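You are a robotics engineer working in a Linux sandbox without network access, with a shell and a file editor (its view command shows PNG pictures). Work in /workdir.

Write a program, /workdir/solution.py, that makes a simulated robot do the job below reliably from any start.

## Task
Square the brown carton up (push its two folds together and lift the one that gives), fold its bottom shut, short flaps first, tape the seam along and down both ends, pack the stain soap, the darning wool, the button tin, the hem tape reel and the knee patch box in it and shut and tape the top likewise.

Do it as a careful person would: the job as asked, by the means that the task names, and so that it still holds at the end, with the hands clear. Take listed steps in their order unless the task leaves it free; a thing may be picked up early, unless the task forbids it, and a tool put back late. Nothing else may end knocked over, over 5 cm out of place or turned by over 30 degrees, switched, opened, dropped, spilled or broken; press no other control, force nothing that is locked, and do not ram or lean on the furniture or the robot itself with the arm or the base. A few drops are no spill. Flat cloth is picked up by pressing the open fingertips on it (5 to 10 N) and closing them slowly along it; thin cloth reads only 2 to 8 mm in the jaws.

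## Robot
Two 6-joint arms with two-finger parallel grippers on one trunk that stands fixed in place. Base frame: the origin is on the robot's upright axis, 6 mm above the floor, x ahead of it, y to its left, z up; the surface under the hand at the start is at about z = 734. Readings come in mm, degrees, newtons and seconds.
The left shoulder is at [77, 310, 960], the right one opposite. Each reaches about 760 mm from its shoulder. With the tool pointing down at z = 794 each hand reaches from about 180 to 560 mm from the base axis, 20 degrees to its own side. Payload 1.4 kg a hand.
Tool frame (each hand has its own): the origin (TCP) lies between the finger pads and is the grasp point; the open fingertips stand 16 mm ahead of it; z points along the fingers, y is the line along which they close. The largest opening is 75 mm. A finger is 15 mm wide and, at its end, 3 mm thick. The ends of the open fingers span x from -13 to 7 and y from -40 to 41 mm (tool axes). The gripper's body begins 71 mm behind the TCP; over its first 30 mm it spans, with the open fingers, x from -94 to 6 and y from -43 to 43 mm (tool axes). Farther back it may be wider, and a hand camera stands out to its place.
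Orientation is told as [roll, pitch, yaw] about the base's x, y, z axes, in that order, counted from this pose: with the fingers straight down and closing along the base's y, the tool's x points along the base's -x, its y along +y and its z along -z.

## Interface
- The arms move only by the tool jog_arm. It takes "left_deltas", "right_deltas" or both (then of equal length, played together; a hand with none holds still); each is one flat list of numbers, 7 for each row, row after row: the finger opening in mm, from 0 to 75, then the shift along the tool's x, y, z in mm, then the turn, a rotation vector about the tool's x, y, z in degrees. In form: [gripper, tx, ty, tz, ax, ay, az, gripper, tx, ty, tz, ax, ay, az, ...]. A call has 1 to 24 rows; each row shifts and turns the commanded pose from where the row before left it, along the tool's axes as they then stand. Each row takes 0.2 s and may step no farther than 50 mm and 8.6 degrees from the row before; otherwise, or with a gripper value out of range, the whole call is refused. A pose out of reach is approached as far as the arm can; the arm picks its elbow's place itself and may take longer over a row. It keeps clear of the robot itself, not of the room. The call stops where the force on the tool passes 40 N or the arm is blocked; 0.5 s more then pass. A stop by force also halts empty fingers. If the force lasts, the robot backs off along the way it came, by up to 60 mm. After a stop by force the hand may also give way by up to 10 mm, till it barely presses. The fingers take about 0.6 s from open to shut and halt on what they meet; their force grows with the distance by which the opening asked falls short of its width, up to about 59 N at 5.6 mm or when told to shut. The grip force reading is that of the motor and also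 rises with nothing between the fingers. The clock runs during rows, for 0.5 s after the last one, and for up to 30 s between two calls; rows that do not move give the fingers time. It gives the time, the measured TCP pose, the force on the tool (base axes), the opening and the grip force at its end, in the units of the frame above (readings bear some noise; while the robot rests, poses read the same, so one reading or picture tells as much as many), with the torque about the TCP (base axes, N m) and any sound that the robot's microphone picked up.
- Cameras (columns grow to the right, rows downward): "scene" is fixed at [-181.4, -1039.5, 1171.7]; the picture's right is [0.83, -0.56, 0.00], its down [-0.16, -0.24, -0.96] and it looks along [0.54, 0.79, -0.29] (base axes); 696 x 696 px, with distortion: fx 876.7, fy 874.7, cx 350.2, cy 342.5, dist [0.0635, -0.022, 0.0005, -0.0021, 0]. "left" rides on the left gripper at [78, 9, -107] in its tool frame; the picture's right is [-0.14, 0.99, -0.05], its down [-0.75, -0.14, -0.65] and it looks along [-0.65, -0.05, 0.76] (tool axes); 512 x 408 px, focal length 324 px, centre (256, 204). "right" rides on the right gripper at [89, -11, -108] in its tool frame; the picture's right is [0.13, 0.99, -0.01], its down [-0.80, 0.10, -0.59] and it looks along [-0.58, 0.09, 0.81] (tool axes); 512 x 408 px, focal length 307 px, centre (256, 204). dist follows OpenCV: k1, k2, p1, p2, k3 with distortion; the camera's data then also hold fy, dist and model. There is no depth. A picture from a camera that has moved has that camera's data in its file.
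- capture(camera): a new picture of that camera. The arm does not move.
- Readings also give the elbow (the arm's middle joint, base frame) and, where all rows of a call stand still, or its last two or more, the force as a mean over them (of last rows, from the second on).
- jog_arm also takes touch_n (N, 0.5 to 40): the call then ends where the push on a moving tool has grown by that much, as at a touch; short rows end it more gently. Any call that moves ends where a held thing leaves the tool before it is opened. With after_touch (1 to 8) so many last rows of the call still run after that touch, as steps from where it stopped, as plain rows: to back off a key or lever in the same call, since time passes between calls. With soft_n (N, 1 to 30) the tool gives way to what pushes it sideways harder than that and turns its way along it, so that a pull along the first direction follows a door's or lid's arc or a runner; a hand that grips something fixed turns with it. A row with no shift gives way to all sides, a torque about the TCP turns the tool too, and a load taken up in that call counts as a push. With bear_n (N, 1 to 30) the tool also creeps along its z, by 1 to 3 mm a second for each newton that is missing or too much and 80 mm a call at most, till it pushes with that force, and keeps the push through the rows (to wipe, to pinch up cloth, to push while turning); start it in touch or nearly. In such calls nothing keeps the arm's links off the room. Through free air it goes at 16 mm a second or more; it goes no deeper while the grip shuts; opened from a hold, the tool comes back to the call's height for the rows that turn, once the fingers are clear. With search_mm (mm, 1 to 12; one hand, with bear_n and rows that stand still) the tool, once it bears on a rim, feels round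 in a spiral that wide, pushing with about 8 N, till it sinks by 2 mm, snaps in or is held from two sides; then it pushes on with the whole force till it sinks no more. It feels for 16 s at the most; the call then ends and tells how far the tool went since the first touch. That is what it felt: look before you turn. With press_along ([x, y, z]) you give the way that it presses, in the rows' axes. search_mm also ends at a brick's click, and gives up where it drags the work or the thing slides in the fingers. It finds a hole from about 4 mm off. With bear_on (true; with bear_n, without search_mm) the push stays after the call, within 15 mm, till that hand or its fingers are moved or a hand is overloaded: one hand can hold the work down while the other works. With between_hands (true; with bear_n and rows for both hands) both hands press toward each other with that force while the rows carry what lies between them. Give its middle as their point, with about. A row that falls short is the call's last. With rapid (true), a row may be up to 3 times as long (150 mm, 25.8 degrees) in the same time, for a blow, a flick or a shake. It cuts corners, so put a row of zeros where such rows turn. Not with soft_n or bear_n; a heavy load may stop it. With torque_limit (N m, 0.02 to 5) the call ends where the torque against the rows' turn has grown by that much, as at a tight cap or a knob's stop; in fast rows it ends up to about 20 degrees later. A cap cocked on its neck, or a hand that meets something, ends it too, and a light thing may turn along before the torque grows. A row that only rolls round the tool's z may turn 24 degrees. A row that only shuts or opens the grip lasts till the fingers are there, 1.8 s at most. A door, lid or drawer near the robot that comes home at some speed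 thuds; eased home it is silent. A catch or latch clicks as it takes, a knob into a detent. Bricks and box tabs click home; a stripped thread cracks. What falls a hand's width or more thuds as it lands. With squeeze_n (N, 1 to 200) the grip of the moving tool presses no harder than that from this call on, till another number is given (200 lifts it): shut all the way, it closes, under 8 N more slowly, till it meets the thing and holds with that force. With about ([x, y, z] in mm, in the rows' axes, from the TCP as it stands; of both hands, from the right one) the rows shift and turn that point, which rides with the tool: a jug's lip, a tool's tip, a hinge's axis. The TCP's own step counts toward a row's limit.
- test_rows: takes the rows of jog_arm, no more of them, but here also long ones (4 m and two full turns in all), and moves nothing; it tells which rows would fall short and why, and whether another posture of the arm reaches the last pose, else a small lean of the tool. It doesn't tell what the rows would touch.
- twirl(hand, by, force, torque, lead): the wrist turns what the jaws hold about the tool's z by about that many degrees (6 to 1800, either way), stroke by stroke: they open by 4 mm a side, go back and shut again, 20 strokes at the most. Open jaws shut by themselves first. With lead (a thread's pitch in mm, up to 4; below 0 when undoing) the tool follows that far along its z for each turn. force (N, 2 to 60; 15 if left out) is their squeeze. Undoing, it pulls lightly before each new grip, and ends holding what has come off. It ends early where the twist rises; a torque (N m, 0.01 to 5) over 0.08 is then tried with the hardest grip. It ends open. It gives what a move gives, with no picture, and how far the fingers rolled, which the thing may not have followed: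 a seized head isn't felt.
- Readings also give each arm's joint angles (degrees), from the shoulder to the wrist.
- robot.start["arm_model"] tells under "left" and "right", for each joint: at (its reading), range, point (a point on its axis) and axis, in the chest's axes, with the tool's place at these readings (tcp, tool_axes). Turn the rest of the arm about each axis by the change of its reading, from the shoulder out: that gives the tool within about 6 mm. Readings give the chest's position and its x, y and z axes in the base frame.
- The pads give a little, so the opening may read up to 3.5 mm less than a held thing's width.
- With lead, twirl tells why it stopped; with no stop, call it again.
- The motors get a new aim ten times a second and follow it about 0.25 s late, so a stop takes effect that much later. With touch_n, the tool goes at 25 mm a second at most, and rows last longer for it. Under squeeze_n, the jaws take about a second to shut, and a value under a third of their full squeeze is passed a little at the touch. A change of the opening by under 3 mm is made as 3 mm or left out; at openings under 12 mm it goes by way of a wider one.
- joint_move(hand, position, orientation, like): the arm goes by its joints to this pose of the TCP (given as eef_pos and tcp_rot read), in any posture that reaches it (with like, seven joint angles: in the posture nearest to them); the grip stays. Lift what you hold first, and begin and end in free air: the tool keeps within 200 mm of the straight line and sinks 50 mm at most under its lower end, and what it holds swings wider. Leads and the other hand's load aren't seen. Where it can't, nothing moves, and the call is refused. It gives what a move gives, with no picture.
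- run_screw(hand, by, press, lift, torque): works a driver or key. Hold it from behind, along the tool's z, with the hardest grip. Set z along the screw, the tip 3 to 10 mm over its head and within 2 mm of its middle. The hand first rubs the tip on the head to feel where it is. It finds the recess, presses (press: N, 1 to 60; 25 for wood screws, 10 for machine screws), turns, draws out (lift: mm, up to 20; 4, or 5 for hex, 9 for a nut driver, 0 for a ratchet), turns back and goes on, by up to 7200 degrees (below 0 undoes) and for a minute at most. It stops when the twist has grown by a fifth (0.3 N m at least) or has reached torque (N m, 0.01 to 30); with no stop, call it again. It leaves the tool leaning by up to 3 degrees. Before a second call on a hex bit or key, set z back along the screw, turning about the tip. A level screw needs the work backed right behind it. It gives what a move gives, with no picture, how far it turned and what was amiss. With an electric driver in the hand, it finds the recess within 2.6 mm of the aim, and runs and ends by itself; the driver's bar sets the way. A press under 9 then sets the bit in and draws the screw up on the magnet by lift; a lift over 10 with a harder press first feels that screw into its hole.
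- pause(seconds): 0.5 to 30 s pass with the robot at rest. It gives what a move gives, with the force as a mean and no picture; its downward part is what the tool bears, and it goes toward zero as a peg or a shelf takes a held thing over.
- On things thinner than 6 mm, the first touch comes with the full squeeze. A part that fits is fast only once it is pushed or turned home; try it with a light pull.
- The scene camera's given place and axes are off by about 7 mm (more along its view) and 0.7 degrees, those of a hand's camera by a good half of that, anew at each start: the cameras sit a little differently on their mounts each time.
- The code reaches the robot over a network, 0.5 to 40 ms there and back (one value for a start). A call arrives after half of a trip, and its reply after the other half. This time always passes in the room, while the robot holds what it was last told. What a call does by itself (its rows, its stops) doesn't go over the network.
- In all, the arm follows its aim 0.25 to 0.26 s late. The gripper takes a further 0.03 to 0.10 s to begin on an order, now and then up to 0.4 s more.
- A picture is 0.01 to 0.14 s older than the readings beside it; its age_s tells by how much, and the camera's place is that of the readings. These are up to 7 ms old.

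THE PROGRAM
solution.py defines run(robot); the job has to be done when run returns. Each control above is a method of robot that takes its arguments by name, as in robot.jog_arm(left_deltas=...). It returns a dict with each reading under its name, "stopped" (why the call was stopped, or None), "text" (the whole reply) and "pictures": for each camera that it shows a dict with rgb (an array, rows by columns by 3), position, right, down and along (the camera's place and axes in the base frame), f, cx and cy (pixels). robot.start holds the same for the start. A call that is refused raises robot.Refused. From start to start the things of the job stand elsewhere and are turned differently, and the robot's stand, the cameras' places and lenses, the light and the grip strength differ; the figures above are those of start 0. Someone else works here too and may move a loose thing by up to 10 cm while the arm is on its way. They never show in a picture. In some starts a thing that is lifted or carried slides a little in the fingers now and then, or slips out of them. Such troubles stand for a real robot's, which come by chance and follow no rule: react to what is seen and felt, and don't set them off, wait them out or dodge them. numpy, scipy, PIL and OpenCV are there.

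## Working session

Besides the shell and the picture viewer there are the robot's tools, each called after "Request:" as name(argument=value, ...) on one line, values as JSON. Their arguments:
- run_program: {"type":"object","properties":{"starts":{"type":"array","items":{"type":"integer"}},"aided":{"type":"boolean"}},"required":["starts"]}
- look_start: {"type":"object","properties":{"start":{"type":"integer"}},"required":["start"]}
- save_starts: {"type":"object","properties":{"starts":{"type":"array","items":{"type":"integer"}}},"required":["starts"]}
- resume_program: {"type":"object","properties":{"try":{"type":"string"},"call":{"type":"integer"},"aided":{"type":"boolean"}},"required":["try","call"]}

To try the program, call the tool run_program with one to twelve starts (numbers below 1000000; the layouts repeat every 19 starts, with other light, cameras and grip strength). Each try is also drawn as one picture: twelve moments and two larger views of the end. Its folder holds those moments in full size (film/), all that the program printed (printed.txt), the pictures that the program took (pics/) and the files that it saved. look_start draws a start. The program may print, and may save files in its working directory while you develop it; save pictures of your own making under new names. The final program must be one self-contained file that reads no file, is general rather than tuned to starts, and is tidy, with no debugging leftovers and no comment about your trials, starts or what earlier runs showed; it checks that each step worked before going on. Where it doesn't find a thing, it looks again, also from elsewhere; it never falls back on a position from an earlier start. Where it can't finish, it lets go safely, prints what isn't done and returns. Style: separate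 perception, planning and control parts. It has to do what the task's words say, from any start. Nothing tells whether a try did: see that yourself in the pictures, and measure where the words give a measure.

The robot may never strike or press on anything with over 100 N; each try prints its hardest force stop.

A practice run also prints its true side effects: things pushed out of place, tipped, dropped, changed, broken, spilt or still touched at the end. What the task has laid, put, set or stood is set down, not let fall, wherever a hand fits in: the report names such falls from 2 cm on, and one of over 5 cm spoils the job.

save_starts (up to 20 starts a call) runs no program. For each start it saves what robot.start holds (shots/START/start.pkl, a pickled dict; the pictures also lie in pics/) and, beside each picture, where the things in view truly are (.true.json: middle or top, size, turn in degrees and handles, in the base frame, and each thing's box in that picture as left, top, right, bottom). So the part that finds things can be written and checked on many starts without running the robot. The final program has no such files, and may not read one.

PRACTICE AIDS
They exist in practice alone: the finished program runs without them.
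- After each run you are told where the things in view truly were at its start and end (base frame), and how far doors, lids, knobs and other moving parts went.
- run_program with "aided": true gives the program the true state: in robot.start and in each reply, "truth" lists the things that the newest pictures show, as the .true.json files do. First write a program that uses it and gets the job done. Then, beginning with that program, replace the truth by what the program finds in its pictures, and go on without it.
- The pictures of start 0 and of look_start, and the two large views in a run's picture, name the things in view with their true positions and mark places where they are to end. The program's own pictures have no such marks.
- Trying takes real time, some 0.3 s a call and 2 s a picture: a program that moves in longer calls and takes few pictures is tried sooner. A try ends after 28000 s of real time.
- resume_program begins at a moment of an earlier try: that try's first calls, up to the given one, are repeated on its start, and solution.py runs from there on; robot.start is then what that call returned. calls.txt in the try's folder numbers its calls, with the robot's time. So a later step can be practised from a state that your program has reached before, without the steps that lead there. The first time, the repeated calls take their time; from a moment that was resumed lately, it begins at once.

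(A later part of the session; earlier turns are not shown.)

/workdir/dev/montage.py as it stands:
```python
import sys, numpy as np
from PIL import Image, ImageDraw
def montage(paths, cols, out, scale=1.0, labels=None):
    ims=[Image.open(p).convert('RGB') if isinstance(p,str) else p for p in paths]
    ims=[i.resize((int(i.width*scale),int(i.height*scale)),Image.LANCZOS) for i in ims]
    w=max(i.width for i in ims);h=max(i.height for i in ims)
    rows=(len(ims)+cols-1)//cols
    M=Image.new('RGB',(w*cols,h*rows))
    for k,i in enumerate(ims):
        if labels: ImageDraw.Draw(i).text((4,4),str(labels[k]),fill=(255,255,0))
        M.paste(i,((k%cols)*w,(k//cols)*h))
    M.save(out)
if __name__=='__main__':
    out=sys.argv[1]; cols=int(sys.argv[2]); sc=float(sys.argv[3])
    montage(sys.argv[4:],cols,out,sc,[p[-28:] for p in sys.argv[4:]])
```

```bash
cd /workdir && cat src/80_carton.py
```

```text
# ============================================================== control: working the carton

def fading(push, *shares):
    return push * vec(*shares)[:, None]


def pin_the_lower_layer(bench, ledge):
    """From the table, bring the left fingertips up to the upper layer's edge and down on the strip under it."""
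    left, table = bench.left, bench.left.tip[2]
    low = table - bench.scene.carton.left_fold[2, 3]
    height = low + 6.5
    for _ in range(4):
        bench.move('left', ledge(vec(-135, -129), height), push=0 * Z, rows=2, rest=1)
        bench.move('left', ledge(-116, height + .7 * np.clip(left.miss[2], -5, 5)), rows=4)
        bench.move('left', ledge(-116, low + 3), push=-4 * Z, rows=4)
        on_top, before_it = left.tip[2] > table + 7, norm(left.miss[:2]) > 10
        if not (on_top or before_it):
            bench.move('left', push=-13 * Z, rows=5)
            return
        height += -2 if on_top else 3
        bench.move('left', ledge(vec(-120, -135), low + 15), push=0 * Z, rows=2)
    raise Trouble('the lower layer was not caught')


def lift_the_fold(bench):
    """Pin the lower layer, push the right fold toward the left one and lift it, so that the carton stays ajar."""
    scene, left, right = bench.scene, bench.left, bench.right
    ledge, ramp, fold = plan_ledge(scene), plan_lift(scene), scene.carton.left_fold
    across, ajar = axis(fold, 'x'), over(scene.carton.corner, 5)
    bench.approach(scene.carton.lying(fold, 18), right=(ramp(0, 10, 30), WIDE_FORK), left=(ledge(-136, 25), 0))
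    left.point, right.point = LEDGE_CORNER, OUTER_TIP
    bench.play({'left': Move(ledge(-136, 0), push=-2 * Z), 'right': Move(ramp(0, 10, -2), push=-2 * Z)}, pace=6, rest=1)
    right_low = right.tip[2] - fold[2, 3] - 1.5
    pin_the_lower_layer(bench, ledge)
    pinned = left.tip[2]
    bench.move('right', ramp(ajar, -3, right_low + 4.5), push=-across, pace=4)
    bench.play({'left': Move(push=3 * across - 13 * Z),
                'right': Move(ramp(ajar, -6, right_low + 3), push=-5.5 * across)},
               rows=4)
    lift = 0
    for corner in np.maximum((3, 8, 14, 21, 29, 38, 47), ajar + 3):
        inward = np.interp(corner, (30, 58), (5.5, 4.5)) * across
        lift = np.clip(lift + .3 * right.miss[2] + (corner < 15), -2, 4)
        bench.play({'left': Move(push=.6 * inward - 13 * Z),
                    'right': Move(ramp(corner, -6, right_low), push=lift * Z - inward)}, pace=6, rows=3)
        if norm(right.miss) > 28 or left.tip[2] > pinned + 6:
            break
    bench.wait(3)
    bench.move('right', ramp(corner * vec(.83, .66, .5, .35), -6), push=fading(right.push, .6, .3, 0, 0), pace=6)
    bench.move('left', push=-2 * Z, rows=3)
    bench.move('right', ramp(.35 * corner, 16, 6))
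    bench.move('left', ledge(vec(-132, -138), vec(9, 30)), push=0 * Z)


def push_the_folds_together(bench):
    """Open the carton well past square, so that it springs back to square."""
    scene, left, right = bench.scene, bench.left, bench.right
    on_left, on_right, fold, squared = plan_squaring(scene)
    ajar = scene.carton.corner
    bench.approach(squared, right=(on_right(ajar, 33, 30), FORK), left=(on_left(ajar, 0, 30), 0))
    right.point = INNER_TIP
    bench.play({'left': Move(on_left(ajar), push=-2 * Z), 'right': Move(on_right(ajar, 33), push=-.5 * Z)}, pace=6)
    low = -left.miss[2]

    def push(corner, left_push, right_push):
        bench.play({'left': Move(on_left(corner, 0, low), push=left_push),
                    'right': Move(on_right(corner), push=right_push)}, pace=6, rows=3)

    across = axis(fold(ajar), 'x')
    push(ajar, across - 2 * Z, -2 * across - .7 * Z)
    left_bias = right_bias = 0 * Z
    for corner in (ajar + 6, ajar + 13, *np.arange(108, ajar + 19, -11.5)[::-1]):
        slope = WIDTH * sin(corner) / (LENGTH - 15 + WIDTH * cos(corner))
        turning = min((corner - ajar) / 4, np.interp(corner, (25, 100), (2.6, 4.2)))
        squeeze, across = turning / (sin(corner) - slope * cos(corner)), axis(fold(corner), 'x')
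        backing, planted = squeeze * (1 - .3 * slope) - right_bias @ across, corner < PLANTED_TO + 6
        push(corner, backing * across - 2 * planted * Z + left_bias, right_bias - squeeze * (across + slope * Z))
        if max(norm(left.miss), norm(right.miss)) > 40:
            raise Trouble('the folds did not give')
        if not planted:
            left_bias = left_bias + .5 * left.spring(left.miss)
        right_bias = right_bias + .5 * right.spring(right.miss)

    def onward(corner):
        return Z * cos(corner) - across * sin(corner)

    def bearing_down(corner, turning):
        return (Z + .2 * across) * np.clip(turning / ((Z + .2 * across) @ onward(corner)), -12, 0)

    turning = right.push @ onward(corner)
    push(corner, 0 * Z, bearing_down(corner, turning))
    scene.carton = scene.carton.lying(fold(corner), corner)
    bench.move('left', way_out(bench.space('left'), left.aim, -axis(left.aim, 'z'), (30, 30)))
    bench.park('left')
    for corner in (116, 124, 132, 138):
        bench.move('right', on_right(corner), push=bearing_down(corner, max(turning, 2)), pace=6, rows=3)
        turning += .1 * right.miss @ onward(corner)
    bench.move('right', on_right(np.linspace(125, 75, 6)), push=fading(right.push, .85, .7, .5, .2, 0, 0), pace=6)
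    bench.move('right', on_right(75, 10, 30))


def open_the_carton(bench):
    act = lift_the_fold if bench.scene.carton.corner < 14 else push_the_folds_together
    act(bench)


def stand_the_carton_up(bench):
    way_in, poses, stood = plan_standing(bench.scene)
    bench.approach(stood, right=(way_in[0], 60))
    bench.move('right', np.r_[way_in[1:], poses[:1]], rest=1)
    bench.pinch('right')
    bench.move('right', poses[1:], rows=3)
    bench.unpinch('right', 40)
    bench.scene.carton = stood
    bench.move('right', way_out(bench.space('right'), poses[-1], Z, (25, 30)), pace=8)


def slide_the_carton(bench, x, y, yaw):
    way_in, poses, slid = plan_slide(bench.scene, x, y, yaw)
    bench.approach(slid, right=(way_in[0], 40))
    bench.move('right', way_in[1], pace=8)
    bench.pinch('right')
    bench.move('right', poses[1:], pace=12, rest=2)
    bench.unpinch('right', 40)
    bench.move('right', poses[-1] @ inv(way_in[1]) @ way_in[0])


def fold_a_short_flap(bench, k):
    """Bend it in a pinch, then press it on, always downward, so that the carton does not slide."""
    carton, right = bench.scene.carton, bench.right
    tool, first = plan_fold(bench.scene, k), min(carton.upper[k], PINCHED_TO)

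    def down(angle):
        outward = np.interp(angle, (20, 48, 57, 90, 130), (0, .33, .22, 0, -.25))
        return -Z - outward[..., None] * axis(carton.wall(k), 'y')

    bench.approach(replace(carton.folded([k], 82), corner=90), right=(tool(first, 30), 40))
    bench.move('right', tool(first), pace=8)
    bench.pinch('right')
    angles = np.linspace(first, PINCHED_TO, 6)[1:]
    bench.move('right', tool(angles), push=fading(down(angles), 3, 4, 5, 6, 7), pace=6, rest=1)
    angles = np.linspace(PINCHED_TO + 1, PRESSED_TO, 13)
    bench.move('right', tool(angles[0]), fold_gap(angles[0]), rest=2)
    right.pinching = False
    for angle in angles[1:]:
        bench.move('right', tool(angle), fold_gap(angle), np.clip(.7 - right.force[2], 5, 11) * down(angle),
                   pace=12, rows=2)
        if norm(right.miss) > 24:
            break
    bench.wait(8)
    back = tool(angle - vec(15, 30, 45), turned_as=angle)
    bench.move('right', np.r_[back, shift(20 * Z) @ back[-1:]], push=fading(right.push, .55, .2, 0, 0), pace=6)


def crease_a_short_flap(bench, k):
    """Squeeze it toward its wall, so that it stays down and lets the long flaps pass."""
    carton, tool = bench.scene.carton, plan_tuck(bench.scene, k)
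    angles = np.linspace(carton.upper[k], 135, 4)
    bench.approach(carton.folded([k], 90), right=(tool(angles[0], 25), 75))
    bench.move('right', tool(angles), tuck_gap(angles), fading(-Z, 0, 2, 3, 3.5), pace=6, rest=1)
    if norm(bench.right.miss) < 20:
        bench.move('right', opening=tuck_gap(TUCKED_TO), push=-2.5 * Z, rows=4, squeeze_n=14)
        bench.wait(5)
        bench.move('right', opening=tuck_gap(135), rows=2)
    angles = vec(115, 95, 85)
    bench.move('right', tool(angles, vec(0, 0, 30)), tuck_gap(angles), fading(-Z, 1, 0, 0), pace=8)


def break_a_long_crease(bench, k):
    """Bend a long flap in a pinch; unbroken, its crease is so stiff that a push would shift the carton."""
    carton, tool = bench.scene.carton, plan_breaking(bench.scene, k)
    angles = np.linspace(carton.upper[k], BROKEN_AT, 6)
    down = -Z - np.outer(np.interp(angles[1:], (20, BROKEN_AT), (0, .2)), axis(carton.wall(k), 'y'))
    bench.approach(carton.folded([k], BROKEN_REST), right=(tool(angles[0], 40), 40))
    bench.move('right', tool(angles[0]), pace=8)
    bench.pinch('right')
    bench.move('right', tool(angles[1:]), push=fading(down, 5, 7, 8, 8, 8), pace=6, rest=10)
    bench.move('right', tool(np.linspace(BROKEN_AT, BROKEN_REST, 4)[1:]), push=fading(-Z, 5, 2, 0), pace=6)
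    bench.unpinch('right', 30)
    bench.move('right', tool(BROKEN_REST, 40))


def fold_the_long_flaps(bench):
    """Push both in at once, so that the pushes balance."""
    carton = bench.scene.carton
    flaps = side_flaps(carton)
    tools = {hand: plan_long_flap(bench.scene, hand) for hand in reversed(HANDS)}
    first = {hand: carton.upper[k] for hand, k in flaps.items()}

    def bending(hand, angle):
        return -np.interp(angle - first[hand], (0, 26), (0, 6)) * axis(carton.flap(flaps[hand], angle), 'y')

    bench.approach(carton.folded(LONG, SPRUNG_BACK),
                   **{hand: (tool(first[hand], 25), 0) for hand, tool in tools.items()})
    bench.play({hand: Move(tool(first[hand])) for hand, tool in tools.items()}, pace=6)
    reached = dict(first)
    for share in np.linspace(.1, 1, 10):
        moves = {}
        for hand, arm in bench.arms.items():
            angle = first[hand] + share * (88 - first[hand])
            push = arm.push + .7 * arm.spring(arm.miss) + bending(hand, angle) - bending(hand, reached[hand])
            moves[hand], reached[hand] = Move(tools[hand](angle), push=at_most(push, 13)), angle
        bench.play(moves, pace=4, rows=2)
        if max(norm(arm.miss) for arm in bench.arms.values()) > 35:
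            raise Trouble('the long flaps jam')
    bench.wait(6)
    bench.play({hand: Move(tool(vec(70, 55, 45, 40), vec(0, 0, 0, 20)), push=fading(bench.arms[hand].push, .5, 0, 0, 0))
                for hand, tool in tools.items()}, pace=6)


def turn_the_carton_over(bench):
    """Lift it between the fingertips of both hands and roll them till its closed end is down."""
    course, tools, upturned = plan_turning_over(bench.scene)
    bias, last = {hand: 0 * Z for hand in HANDS}, len(course) - 1

    def hold(k, squeeze, lift=0, off=0, **timing):
        across = axis(course[k], 'y')
        bench.play({hand: Move(tools[hand](k, off), push=lift * Z - side * squeeze * across + bias[hand])
                    for hand, side in zip(HANDS, (1, -1))}, **timing)
        for hand, arm in bench.arms.items():
            back = arm.spring(arm.miss - across * (arm.miss @ across))
            bias[hand] = at_most(.7 * bias[hand] + .3 * (back - across * (back @ across)), squeeze / 4 + .01)

    bench.approach(upturned, **{hand: (tools[hand](0, 25), 0) for hand in reversed(HANDS)})
    hold(0, 1, pace=6)
    hold(0, 7.5, rows=5)
    for k in range(1, last):
        hold(k, 7.5, .5, pace=7)
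        if norm(bench.left.tip - bench.right.tip) < WIDTH - 10:
            raise Trouble('the carton slipped')
    hold(last, 7, -1, pace=6)
    hold(last, 3, -2, rows=5)
    hold(last, 0, rows=4)
    hold(last, 0, off=25, pace=6)
```

```bash
cd /workdir && cat src/75_bench.py
```

```text
# ============================================================== control: getting about and looking

VANTAGES = ({'left': (115, 40, 500), 'right': (-135, 48, 420)}, {'left': (140, 55, 420), 'right': (-175, 55, 420)},
            {'left': (90, 35, 420), 'right': (-100, 45, 420)})


class Moved(Trouble):
    """A thing is no longer where a move was planned for."""


class Bench(Motion):
    """Moves the arms round what is known of the scene, and looks to keep that knowledge fresh."""

    def __init__(self, robot):
        super().__init__(robot)
        self.left, self.right = self.arms.values()
        self.scene = None
        self.at_work = ()
        self.wary = True

    @property
    def carried(self):
        return [block for arm in self.arms.values() if arm.held for block in arm.load.blocks()]

    def space(self, hand, opening=None):
        arm = self.arms[hand]
        if self.scene is None:
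            return replace(unseen_space(hand), other=self.other_arm(hand))
        blocks = self.scene.blocks(arm.held and arm.held.name) + self.scene.carton.blocks()
        return Space(hand, arm.balls(arm.gap if opening is None else opening), self.scene.floor, blocks,
                     self.other_arm(hand))

    def make_room(self, hand, poses, margin):
        """Park the other arm if it is idle and in the way of these poses."""
        other = self.arms[OTHER[hand]]
        space, q = replace(self.space(hand), floor=0, blocks=[]), inverse(hand, poses)
        in_the_way = np.any(space.clearance(q) < np.minimum(replace(space, other=None).clearance(q), margin))
        if in_the_way and other.hand not in self.at_work and not other.push.any():
            self.park(other.hand)

    def move(self, hand, poses=None, opening=None, push=None, **timing):
        if poses is not None:
            self.make_room(hand, poses, 18)
        self.play({hand: Move(poses, opening, push)}, **timing)

    def go(self, hand, goal, opening=None):
        self.make_room(hand, goal, 25)
        self.travel(self.space(hand, opening), goal, opening)

    def park(self, hand):
        self.travel(self.space(hand), forward(hand, PARKED[hand]))

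    def back_off(self):
        """Stop pushing, let go of the carton and draw the hands out of whatever they are in."""
        self.at_work = HANDS
        for hand, arm in self.arms.items():
            arm.point, pressing = TIP, arm.push[2] < -12
            if arm.emptied:
                self.scene.things[arm.held.name] = self.scene.resting(arm.load)
                arm.held, arm.weight = None, 0
            if norm(arm.miss) > 12:
                arm.restart_aim()
            with suppress(Trouble):
                if arm.pinching or arm.push.any():
                    self.move(hand, opening=30 if arm.pinching else None, push=0 * Z, rows=4)
                arm.pinching = False
                if self.space(hand).clearance(arm.joints) < 10:
                    direction = Z if arm.held or pressing else unit(.3 * Z - axis(arm.aim, 'z'))
                    self.move(hand, way_out(self.space(hand), arm.aim, direction, (20, 20, 20))[1:], pace=14)
        self.at_work = ()

    def survey(self):
        """Look at the table from many postures, to calibrate the arms and to find everything."""
        views = []
        for seed in range(3):
            for hand, arm in self.arms.items():
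                self.park(OTHER[hand])
                for pose in survey_postures(self.space(hand), arm.mount, arm.joints, 14, seed):
                    self.go(hand, pose, 75)
                    views.append(self.view(hand))
            errors = calibrate(views)
            self.scene = errors and find_scene([view.corrected(errors[view.hand]) for view in views])
            if self.scene:
                for hand, arm in self.arms.items():
                    arm.correct(errors[hand])
                return
        raise Trouble('the things of the job were not found')

    def face(self, hand, target, azimuth, elevation, distance):
        """Turn a hand's camera on the target; a hand that is well placed for it stays where it is."""
        arm = self.arms[hand]
        space = replace(self.space(hand, 75), other=None)
        pose = plan_look(space, arm.mount, target, azimuth, elevation, distance, arm.aim)
        if pose is not arm.aim:
            self.go(hand, pose, None if arm.held else 75)

    def watch(self):
        """Come clear of the carton and find it anew with both cameras."""
        guesses = self.scene.doubts or [self.scene.carton]
        target, views = place(guesses[0].pose), []
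        self.back_off()
        for vantage in VANTAGES:
            for hand in reversed(HANDS):
                self.face(hand, target, *vantage[hand])
            views += [self.view(hand) for hand in HANDS]
            found = find_carton(views, self.scene, guesses, self.carried)
            if found:
                self.scene.carton, self.scene.doubts = found, []
                return found
        raise Trouble('the carton was not found')

    def locate(self, name):
        """Find a thing anew; a camera goes from place to place till it shows it."""
        thing, views = self.scene.things[name], []
        steeper, reach = (22, 32) if self.scene.holds(thing) else (0, 125)
        hand = 'left' if thing.pose[1, 3] > -100 else 'right'
        bearing = atan2(*(SHOULDER[hand] - place(thing.pose))[1::-1])
        for turned, elevation, distance in ((0, 65, 300), (40, 55, 380), (-40, 55, 380)):
            self.face(hand, place(thing.pose), bearing + turned, elevation + steeper, distance)
            views.append(self.view(hand))
            found = find_thing(views, self.scene, thing, reach)
            if found:
                self.scene.things[name] = found
                return found
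        raise Trouble(f'the {name} was not found')

    def glance(self, body, *hands, within=NOTICED):
        """See that a body is still there; a glance that a full look has just proved wrong is not heeded again."""
        wary, self.wary = self.wary, True
        seen = still_there([self.view(hand) for hand in hands], self.scene, body, self.carried) if wary else body
        if not seen or apart(seen, body) > within:
            self.wary = apart(body, self.watch() if body.name == CARTON else self.locate(body.name)) > NOTICED
            raise Moved(f'the {body.name} may have moved')
        return seen

    def check_grip(self, arm):
        """See whether what a hand holds has slid in its fingers."""
        seen = find_held([self.view(arm.hand)], arm.load)
        if seen:
            arm.held = seen.moved(inv(arm.pose) @ seen.pose)

    def approach(self, expected, **goals):
        """Bring hands to poses and openings beside the carton, and see that it is still there."""
        for hand, (pose, opening) in goals.items():
            self.go(hand, pose, opening)
            self.at_work += (hand,)
        self.glance(self.scene.carton, *HANDS)
        self.scene.doubts = [expected, self.scene.carton]

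    def pinch(self, hand):
        self.arms[hand].pinching = True
        self.move(hand, opening=0, rows=4, rest=2, squeeze_n=200)
        if not 1 < self.arms[hand].gap < 12:
            raise Trouble('the fingers missed the flap')

    def unpinch(self, hand, opening):
        self.move(hand, opening=opening, rows=2, rest=1)
        self.arms[hand].pinching = False

    def pursue(self, act, *details):
        """Begin a move anew as long as what it is aimed at turns out to have moved."""
        for _ in range(4):
            with suppress(Moved):
                return act(self, *details)
        raise Trouble('things keep moving')

    def attempt(self, act, *details):
        """Try a move on the carton and look at what came of it; tells whether the move ran to its end."""
        ended = False
        try:
            self.pursue(act, *details)
            ended = True
        except Trouble as trouble:
            print(f'Setback: {trouble}.')
        self.watch()
        return ended

    def until(self, done, act, *details, tries=3):
        """Repeat a move till the carton is seen to be as wanted."""
        for _ in range(tries):
            if not done(self.scene.carton):
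                self.attempt(act, *details)
        if not done(self.scene.carton):
            raise Trouble(f"could not {act.__name__.replace('_', ' ')}")
```

```bash
cd /workdir && cat dev/pp.py; ls runs/087_start153/pics | grep png | tr '\n' ' ' | cut -c1-3000; echo; sed -n '370,560p' runs/087_start153/calls.txt | cut -c1-70 | awk '{printf "%s | ", $0} END{print ""}' | cut -c1-9000
```

```text
"""pp.py RUN_startN cols width first last : montage of the program's pictures"""
import sys,glob,os
sys.path.insert(0,'/workdir/dev')
from montage import *
d,c,w,a,b=sys.argv[1],*map(int,sys.argv[2:6])
fs=sorted(glob.glob('/workdir/runs/'+d+'/pics/*.png'),key=lambda f:int(os.path.basename(f).split('_')[0]))
fs=[f for f in fs if a<=int(os.path.basename(f).split('_')[0])<=b]
ims=[Image.open(f).rotate(180).resize((w,w*408//512),Image.LANCZOS) for f in fs]
montage(ims,c,'/workdir/view/a.png',1,[os.path.basename(f) for f in fs])
000_left.png 000_right.png 000_scene.png 006_left.png 008_left.png 011_left.png 013_left.png 016_left.png 018_left.png 021_left.png 025_left.png 028_left.png 030_left.png 033_left.png 035_left.png 038_left.png 040_left.png 046_right.png 048_right.png 051_right.png 053_right.png 056_right.png 060_right.png 063_right.png 065_right.png 069_right.png 071_right.png 074_right.png 076_right.png 078_right.png 082_right.png 089_left.png 090_right.png 117_left.png 118_right.png 122_left.png 123_right.png 151_left.png 152_right.png 156_left.png 157_right.png 169_left.png 170_right.png 172_left.png 173_right.png 197_left.png 198_right.png 201_left.png 202_right.png 227_left.png 228_right.png 231_left.png 232_right.png 241_left.png 242_right.png 245_left.png 246_right.png 255_left.png 256_right.png 258_left.png 259_right.png 269_left.png 270_right.png 273_left.png 274_right.png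 285_left.png 286_right.png 291_left.png 292_right.png 304_left.png 305_right.png 310_left.png 311_right.png 331_left.png 332_right.png 336_left.png 337_right.png 342_right.png 344_right.png 356_right.png 402_right.png 414_left.png 415_right.png 420_left.png 421_right.png 448_left.png 449_right.png 451_left.png 452_right.png 461_left.png 462_right.png 464_left.png 467_left.png 484_left.png 488_right.png 502_right.png 503_right.png 515_right.png 519_left.png 521_left.png 539_left.png 543_right.png 554_right.png 555_right.png 567_right.png 571_left.png 575_right.png 587_right.png 588_right.png 594_left.png 595_right.png 596_left.png 597_right.png 599_left.png 601_left.png 603_left.png 604_right.png 606_left.png 608_left.png 610_left.png 611_right.png 613_left.png 615_left.png 617_left.png 618_right.png 620_left.png 622_left.png 624_left.png 625_right.png 627_left.png 629_left.png 631_left.png 632_right.png 635_left.png 637_left.png 639_left.png 640_right.png 642_left.png 644_left.png 646_left.png 647_right.png 649_left.png 651_left.png 653_left.png 654_right.png 656_left.png 658_left.png 660_left.png 661_right.png 663_left.png 665_left.png 667_left.png 668_right.png 670_left.png 672_left.png 674_left.png 675_right.png 677_left.png 679_left.png 681_left.png 682_right.png 684_left.png 687_left.png 688_right.png 

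370 780.2 s jog_arm | 371 780.9 s jog_arm | 372 786.4 s jog_arm | 373 789.3 s jog_arm | 374 789.3 s capture | 375 789.4 s capture | 376 791.1 s jog_arm | 377 792.6 s jog_arm | 378 794.2 s jog_arm | 379 795.7 s jog_arm | 380 797.3 s jog_arm | 381 800.7 s jog_arm | 382 804.0 s jog_arm | 383 807.1 s jog_arm | 384 810.3 s jog_arm | 385 813.5 s jog_arm | 386 816.7 s jog_arm | 387 818.0 s jog_arm | 388 819.4 s jog_arm | 389 820.7 s jog_arm | 390 822.3 s jog_arm | 391 823.8 s jog_arm | 392 825.1 s jog_arm | 393 826.7 s jog_arm | 394 828.0 s jog_arm | 395 829.4 s jog_arm | 396 831.2 s jog_arm | 397 836.9 s jog_arm | 398 842.1 s jog_arm | 399 847.2 s jog_arm | 400 847.2 s capture | 401 847.2 s capture | 402 851.8 s jog_arm | 403 851.8 s capture | 404 851.8 s capture | 405 853.5 s jog_arm | 406 855.8 s jog_arm | 407 861.1 s jog_arm | 408 862.0 s jog_arm | 409 863.8 s jog_arm | 410 865.1 s jog_arm | 411 870.5 s jog_arm | 412 872.5 s jog_arm | 413 872.5 s capture | 414 872.5 s capture | 415 878.0 s jog_arm | 416 878.0 s capture | 417 883.3 s jog_arm | 418 883.3 s capture | 419 885.3 s jog_arm | 420 886.3 s jog_arm | 421 888.3 s jog_arm | 422 889.2 s jog_arm | 423 891.3 s jog_arm | 424 892.2 s jog_arm | 425 893.2 s jog_arm | 426 895.1 s jog_arm | 427 898.3 s jog_arm | 428 900.0 s jog_arm | 429 902.0 s jog_arm | 430 903.3 s jog_arm | 431 904.2 s jog_arm | 432 907.0 s jog_arm | 433 909.7 s jog_arm | 434 912.7 s jog_arm | 435 912.7 s capture | 436 917.8 s jog_arm | 437 923.3 s jog_arm | 438 925.4 s jog_arm | 439 925.4 s capture | 440 927.4 s jog_arm | 441 928.3 s jog_arm | 442 930.3 s jog_arm | 443 931.2 s jog_arm | 444 933.3 s jog_arm | 445 934.3 s jog_arm | 446 935.2 s jog_arm | 447 937.3 s jog_arm | 448 942.9 s jog_arm | 449 948.3 s jog_arm | 450 953.8 s jog_arm | 451 957.7 s jog_arm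 | 452 957.7 s capture | 453 957.8 s capture | 454 959.6 s jog_arm | 455 965.0 s jog_arm | 456 966.5 s jog_arm | 457 967.8 s jog_arm | 458 968.8 s jog_arm | 459 971.3 s jog_arm | 460 976.7 s jog_arm | 461 978.2 s jog_arm | 462 984.2 s jog_arm | 463 989.3 s jog_arm | 464 989.4 s capture | 465 994.9 s jog_arm | 466 997.2 s jog_arm | 467 1002.6 s jog_arm | 468 1002.6 s capture | 469 1007.2 s jog_arm | 470 1007.2 s capture | 471 1009.2 s jog_arm | 472 1010.1 s jog_arm | 473 1012.1 s jog_arm | 474 1013.0 s jog_arm | 475 1015.1 s jog_arm | 476 1016.0 s jog_arm | 477 1017.0 s jog_arm | 478 1019.1 s jog_arm | 479 1022.5 s jog_arm | 480 1024.2 s jog_arm | 481 1026.1 s jog_arm | 482 1027.5 s jog_arm | 483 1028.4 s jog_arm | 484 1030.1 s jog_arm | 485 1032.9 s jog_arm | 486 1036.2 s jog_arm | 487 1036.2 s capture | 488 1041.5 s jog_arm | 489 1046.9 s jog_arm | 490 1048.8 s jog_arm | 491 1048.8 s capture | 492 1050.8 s jog_arm | 493 1051.7 s jog_arm | 494 1053.6 s jog_arm | 495 1054.6 s jog_arm | 496 1056.7 s jog_arm | 497 1057.6 s jog_arm | 498 1058.5 s jog_arm | 499 1060.5 s jog_arm | 500 1066.0 s jog_arm | 501 1069.0 s jog_arm | 502 1069.0 s capture | 503 1069.1 s capture | 504 1070.8 s jog_arm | 505 1076.2 s jog_arm | 506 1077.9 s jog_arm | 507 1079.3 s jog_arm | 508 1080.2 s jog_arm | 509 1082.7 s jog_arm | 510 1088.1 s jog_arm | 511 1089.4 s jog_arm | 512 1095.0 s jog_arm | 513 1100.3 s jog_arm | 514 1100.3 s capture | 515 1106.0 s jog_arm | 516 1108.8 s jog_arm | 517 1112.7 s jog_arm | 518 1112.7 s capture | 519 1116.9 s jog_arm | 520 1122.4 s jog_arm | 521 1125.1 s jog_arm | 522 1125.1 s capture | 523 1127.2 s jog_arm | 524 1128.1 s jog_arm | 525 1130.0 s jog_arm | 526 1130.9 s jog_arm | 527 1133.0 s jog_arm | 528 1134.0 s jog_arm | 529 1134.9 s jog_arm | 530 1136.8 s jog_arm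 | 531 1142.4 s jog_arm | 532 1147.7 s jog_arm | 533 1148.5 s jog_arm | 534 1148.5 s capture | 535 1148.5 s capture | 536 1154.1 s jog_arm | 537 1159.5 s jog_arm | 538 1160.4 s jog_arm | 539 1164.4 s jog_arm | 540 1164.4 s capture | 541 1164.4 s capture | 542 1165.4 s capture | 543 1165.4 s capture | 544 1169.2 s jog_arm | 545 1169.2 s capture | 546 1171.5 s jog_arm | 547 1171.5 s capture | 548 1174.7 s jog_arm | 549 1174.8 s capture | 550 1174.8 s capture | 551 1178.6 s jog_arm | 552 1178.6 s capture | 553 1180.6 s jog_arm | 554 1180.7 s capture | 555 1183.8 s jog_arm | 556 1183.8 s capture | 557 1183.8 s capture | 558 1187.7 s jog_arm | 559 1187.7 s capture | 560 1189.8 s jog_arm | 
```

```bash
cd /workdir && python3 dev/pp.py 087_start153 5 320 414 597
```

```text
(no output)
```

View /workdir/view/a.png

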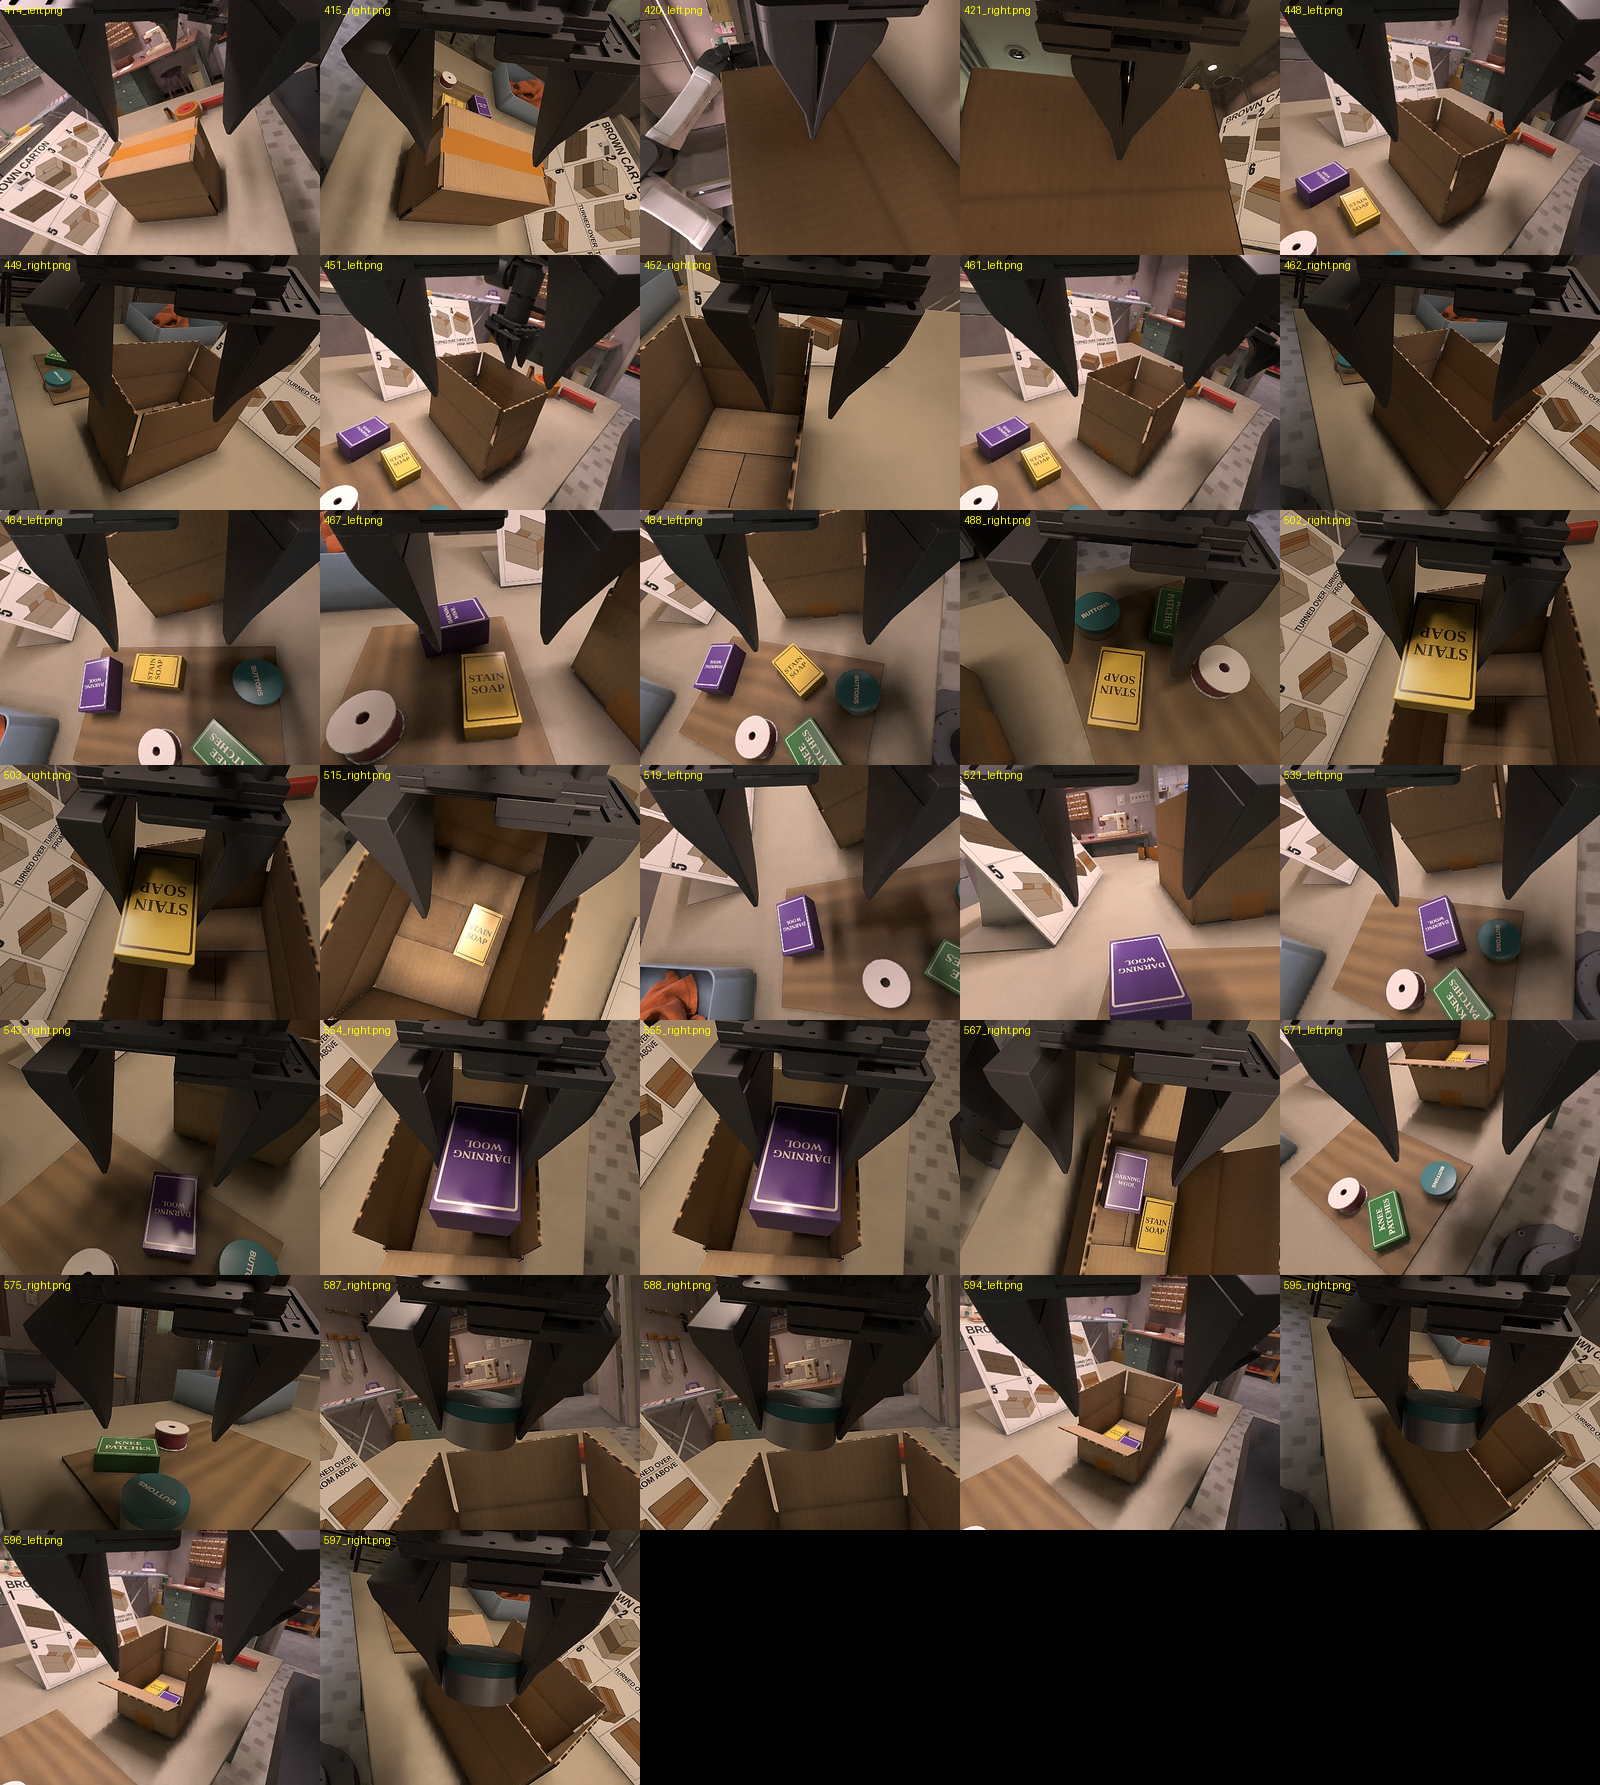

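```bash
cd /workdir && cat src/10_arm.py; cat runs/087_start153/pics/555_right.json; cat runs/087_start153/pics/000_right.json
```

```text
# ============================================================== model: arms

HANDS = ('left', 'right')
OTHER = {'left': 'right', 'right': 'left'}
MOUNTED = {'left': vec(60, 300, 960), 'right': vec(60, -300, 960)}
SHOULDER, ZERO = dict(MOUNTED), {hand: np.zeros(6) for hand in HANDS}       # set by the calibration
LINKS = (((0, 0, 0), 'z'), ((20, 0, 0), 'y'), ((0, 0, 264), 'y'),
         ((245, 0, 60), 'y'), ((74, 0, 0), 'z'), ((0, 0, 0), 'x'))
FLANGE = shift(166.3, 0, -44) @ turn('y', 90)
LOWEST = vec(-140, -88, -66, -88, -88, -118)
HIGHEST = vec(140, 118, 85, 88, 88, 118)
STIFFNESS = np.radians(vec(80, 80, 80, 10, 10, 10))    # N m for each degree of lag
FRICTION = vec(.45, .45, .45, 1.05, 1, .85)            # lag that overcomes a joint's friction
DRAG = vec(.13, .13, .12, .4, .2, 0)                   # more of that lag for each N m of load
FLEX = vec(0, .03, .02, .35, .25, .3)                  # unread bending, degrees for each N m
PLAY = vec(.18, .15, .15, .06, .18, 0)                 # unread backlash
TIP = vec(-6, 0, 16)                                   # shut fingertips, in the tool frame
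BODY = [Block(shift(-28, 0, 660), vec(200, 447, 200)), Block(shift(-40, 0, 1300), vec(60, 40, 500)),
        *(Block(shift(foot - 40 * Z), vec(55, 55, 100), drum=True) for foot in MOUNTED.values())]


def chain(hand, q):
    """Poses of the six joints and of the tool."""
    poses = [shift(SHOULDER[hand])]
    for k, (offset, name) in enumerate(LINKS):
        poses.append(poses[-1] @ shift(offset) @ turn(name, q[..., k] + ZERO[hand][k]))
    return poses[1:] + [poses[-1] @ FLANGE]


def forward(hand, q):
    return chain(hand, q)[-1]


def inverse(hand, tool):
    """Joint angles with the elbow up; beyond reach the elbow is past its range."""
    wrist = tool @ inv(FLANGE)
    w = place(wrist) - SHOULDER[hand]
    q1 = atan2(w[..., 1], w[..., 0])
    m = turn('z', -q1) @ wrist
    pitch = atan2(-m[..., 2, 0], m[..., 0, 0])
    q5 = 90 - acos(m[..., 1, 0])
    q6 = atan2(-m[..., 1, 2], m[..., 1, 1])
    out = norm(w[..., :2]) - 20 - 74 * cos(pitch)
    up = w[..., 2] + 74 * sin(pitch)
    upper, fore, span = 264, np.hypot(245, 60), np.hypot(out, up)
    q2 = 90 - atan2(up, out) - acos((upper**2 + span**2 - fore**2) / (2 * upper * span))
    q3 = 90 + atan2(60, 245) - acos((upper**2 + fore**2 - span**2) / (2 * upper * fore))
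    q3 = q3 - np.maximum(span - upper - fore, 0)
    return vec(q1, q2, q3, pitch - q2 - q3, q5, q6) - ZERO[hand]


def told_tool(hand, q):
    """The tool's pose as the robot reckons it, without the calibration."""
    return shift(MOUNTED[hand] - SHOULDER[hand]) @ forward(hand, q - ZERO[hand])


def told_joints(hand, tool):
    return inverse(hand, shift(SHOULDER[hand] - MOUNTED[hand]) @ tool) + ZERO[hand]


def joint_room(q):
    return np.minimum(q - LOWEST, HIGHEST - q).min(-1)


def levers(poses, point):
    """Joint torques (6 x 3, N m) of unit forces at a point."""
    return np.stack([np.cross(axis(pose, name), point - place(pose))
                     for pose, (_, name) in zip(poses, LINKS)], -2) / 1000


def gravity(poses):
    """Joint torques of the arm's own weight."""
    at = [place(pose) for pose in poses]
    weights = (((at[1] + at[2]) / 2, 12.8), ((at[2] + at[3]) / 2, 8.8), (at[4], 4.4),
               (apply(poses[5], (40, 0, 0)), 3.9), (apply(poses[6], (-30, 0, -90)), 6.9))
    return -sum(weight * levers(poses, point)[..., 2] * (np.arange(6) <= link)
                for link, (point, weight) in enumerate(weights, 1))


def true_joints(hand, read, lag):
    """Joint angles of the links, given those of the motors and their lag behind the command."""
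    torque = gravity(chain(hand, read)) - STIFFNESS * lag
    return read + FLEX * torque + PLAY * np.tanh(torque / vec(.2, .2, .2, .05, .05, .05))


def hand_balls(hand, opening):
    """Balls (x, y, z, radius) that cover a hand and its camera, in the tool frame."""
    finger = [(-3, 1, 11, 4), (-7, 3, -15, 8), (-14, 5, -38, 13), (-10, 5, -60, 14), (-42, 5, -58, 14)]
    balls = [(x, side * (opening / 2 + y), z, r) for side in (1, -1) for x, y, z, r in finger]
    balls += [(x, y, -80, 12) for x in (-84, -58, -31, -4) for y in (-33, 0, 33)]
    balls += [(x, 0, x / 6 - 132, 8) for x in (5, 23, 41, 59)]
    balls += [(-44, 0, -120, 32), (-44, 0, -166, 36), (89, 8 if hand == 'left' else -8, -116, 19)]
    return np.array(balls, float)


def arm_balls(hand, q, carried):
    """Centres and radii of balls that cover the arm and the balls that its tool carries."""
    poses = chain(hand, q)
    shoulder, elbow, wrist = (place(pose) for pose in poses[1:4])
    motor = apply(poses[4], [(0, 0, 46), (21, 0, 75), (-21, 0, 75), (0, 21, 75), (0, -21, 75)])
    links = [*(wrist + s * (elbow - wrist) for s in (0, .25, .5, .75, 1)), .6 * elbow + .4 * shoulder]
    centres = np.concatenate([apply(poses[6], carried[:, :3]), motor, np.stack(links, -2)], -2)
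    return centres, np.r_[carried[:, 3], 33, 14, 14, 14, 14, 40, 38, 38, 45, 55, 45]
{"position": [384.3, -126.3, 1089.2], "right": [0.9736, 0.2257, -0.0347], "down": [0.2072, -0.8102, 0.5484], "along": [0.0956, -0.5411, -0.8355], "f": 337.0, "cx": 256.0, "cy": 204.0, "age_s": 0.04}{"position": [254.2, -219.6, 1051.7], "right": [-0.118, 0.9926, -0.0294], "down": [0.7538, 0.1087, 0.648], "along": [0.6465, 0.0543, -0.761], "f": 337.0, "cx": 256.0, "cy": 204.0, "age_s": 0.019}
```

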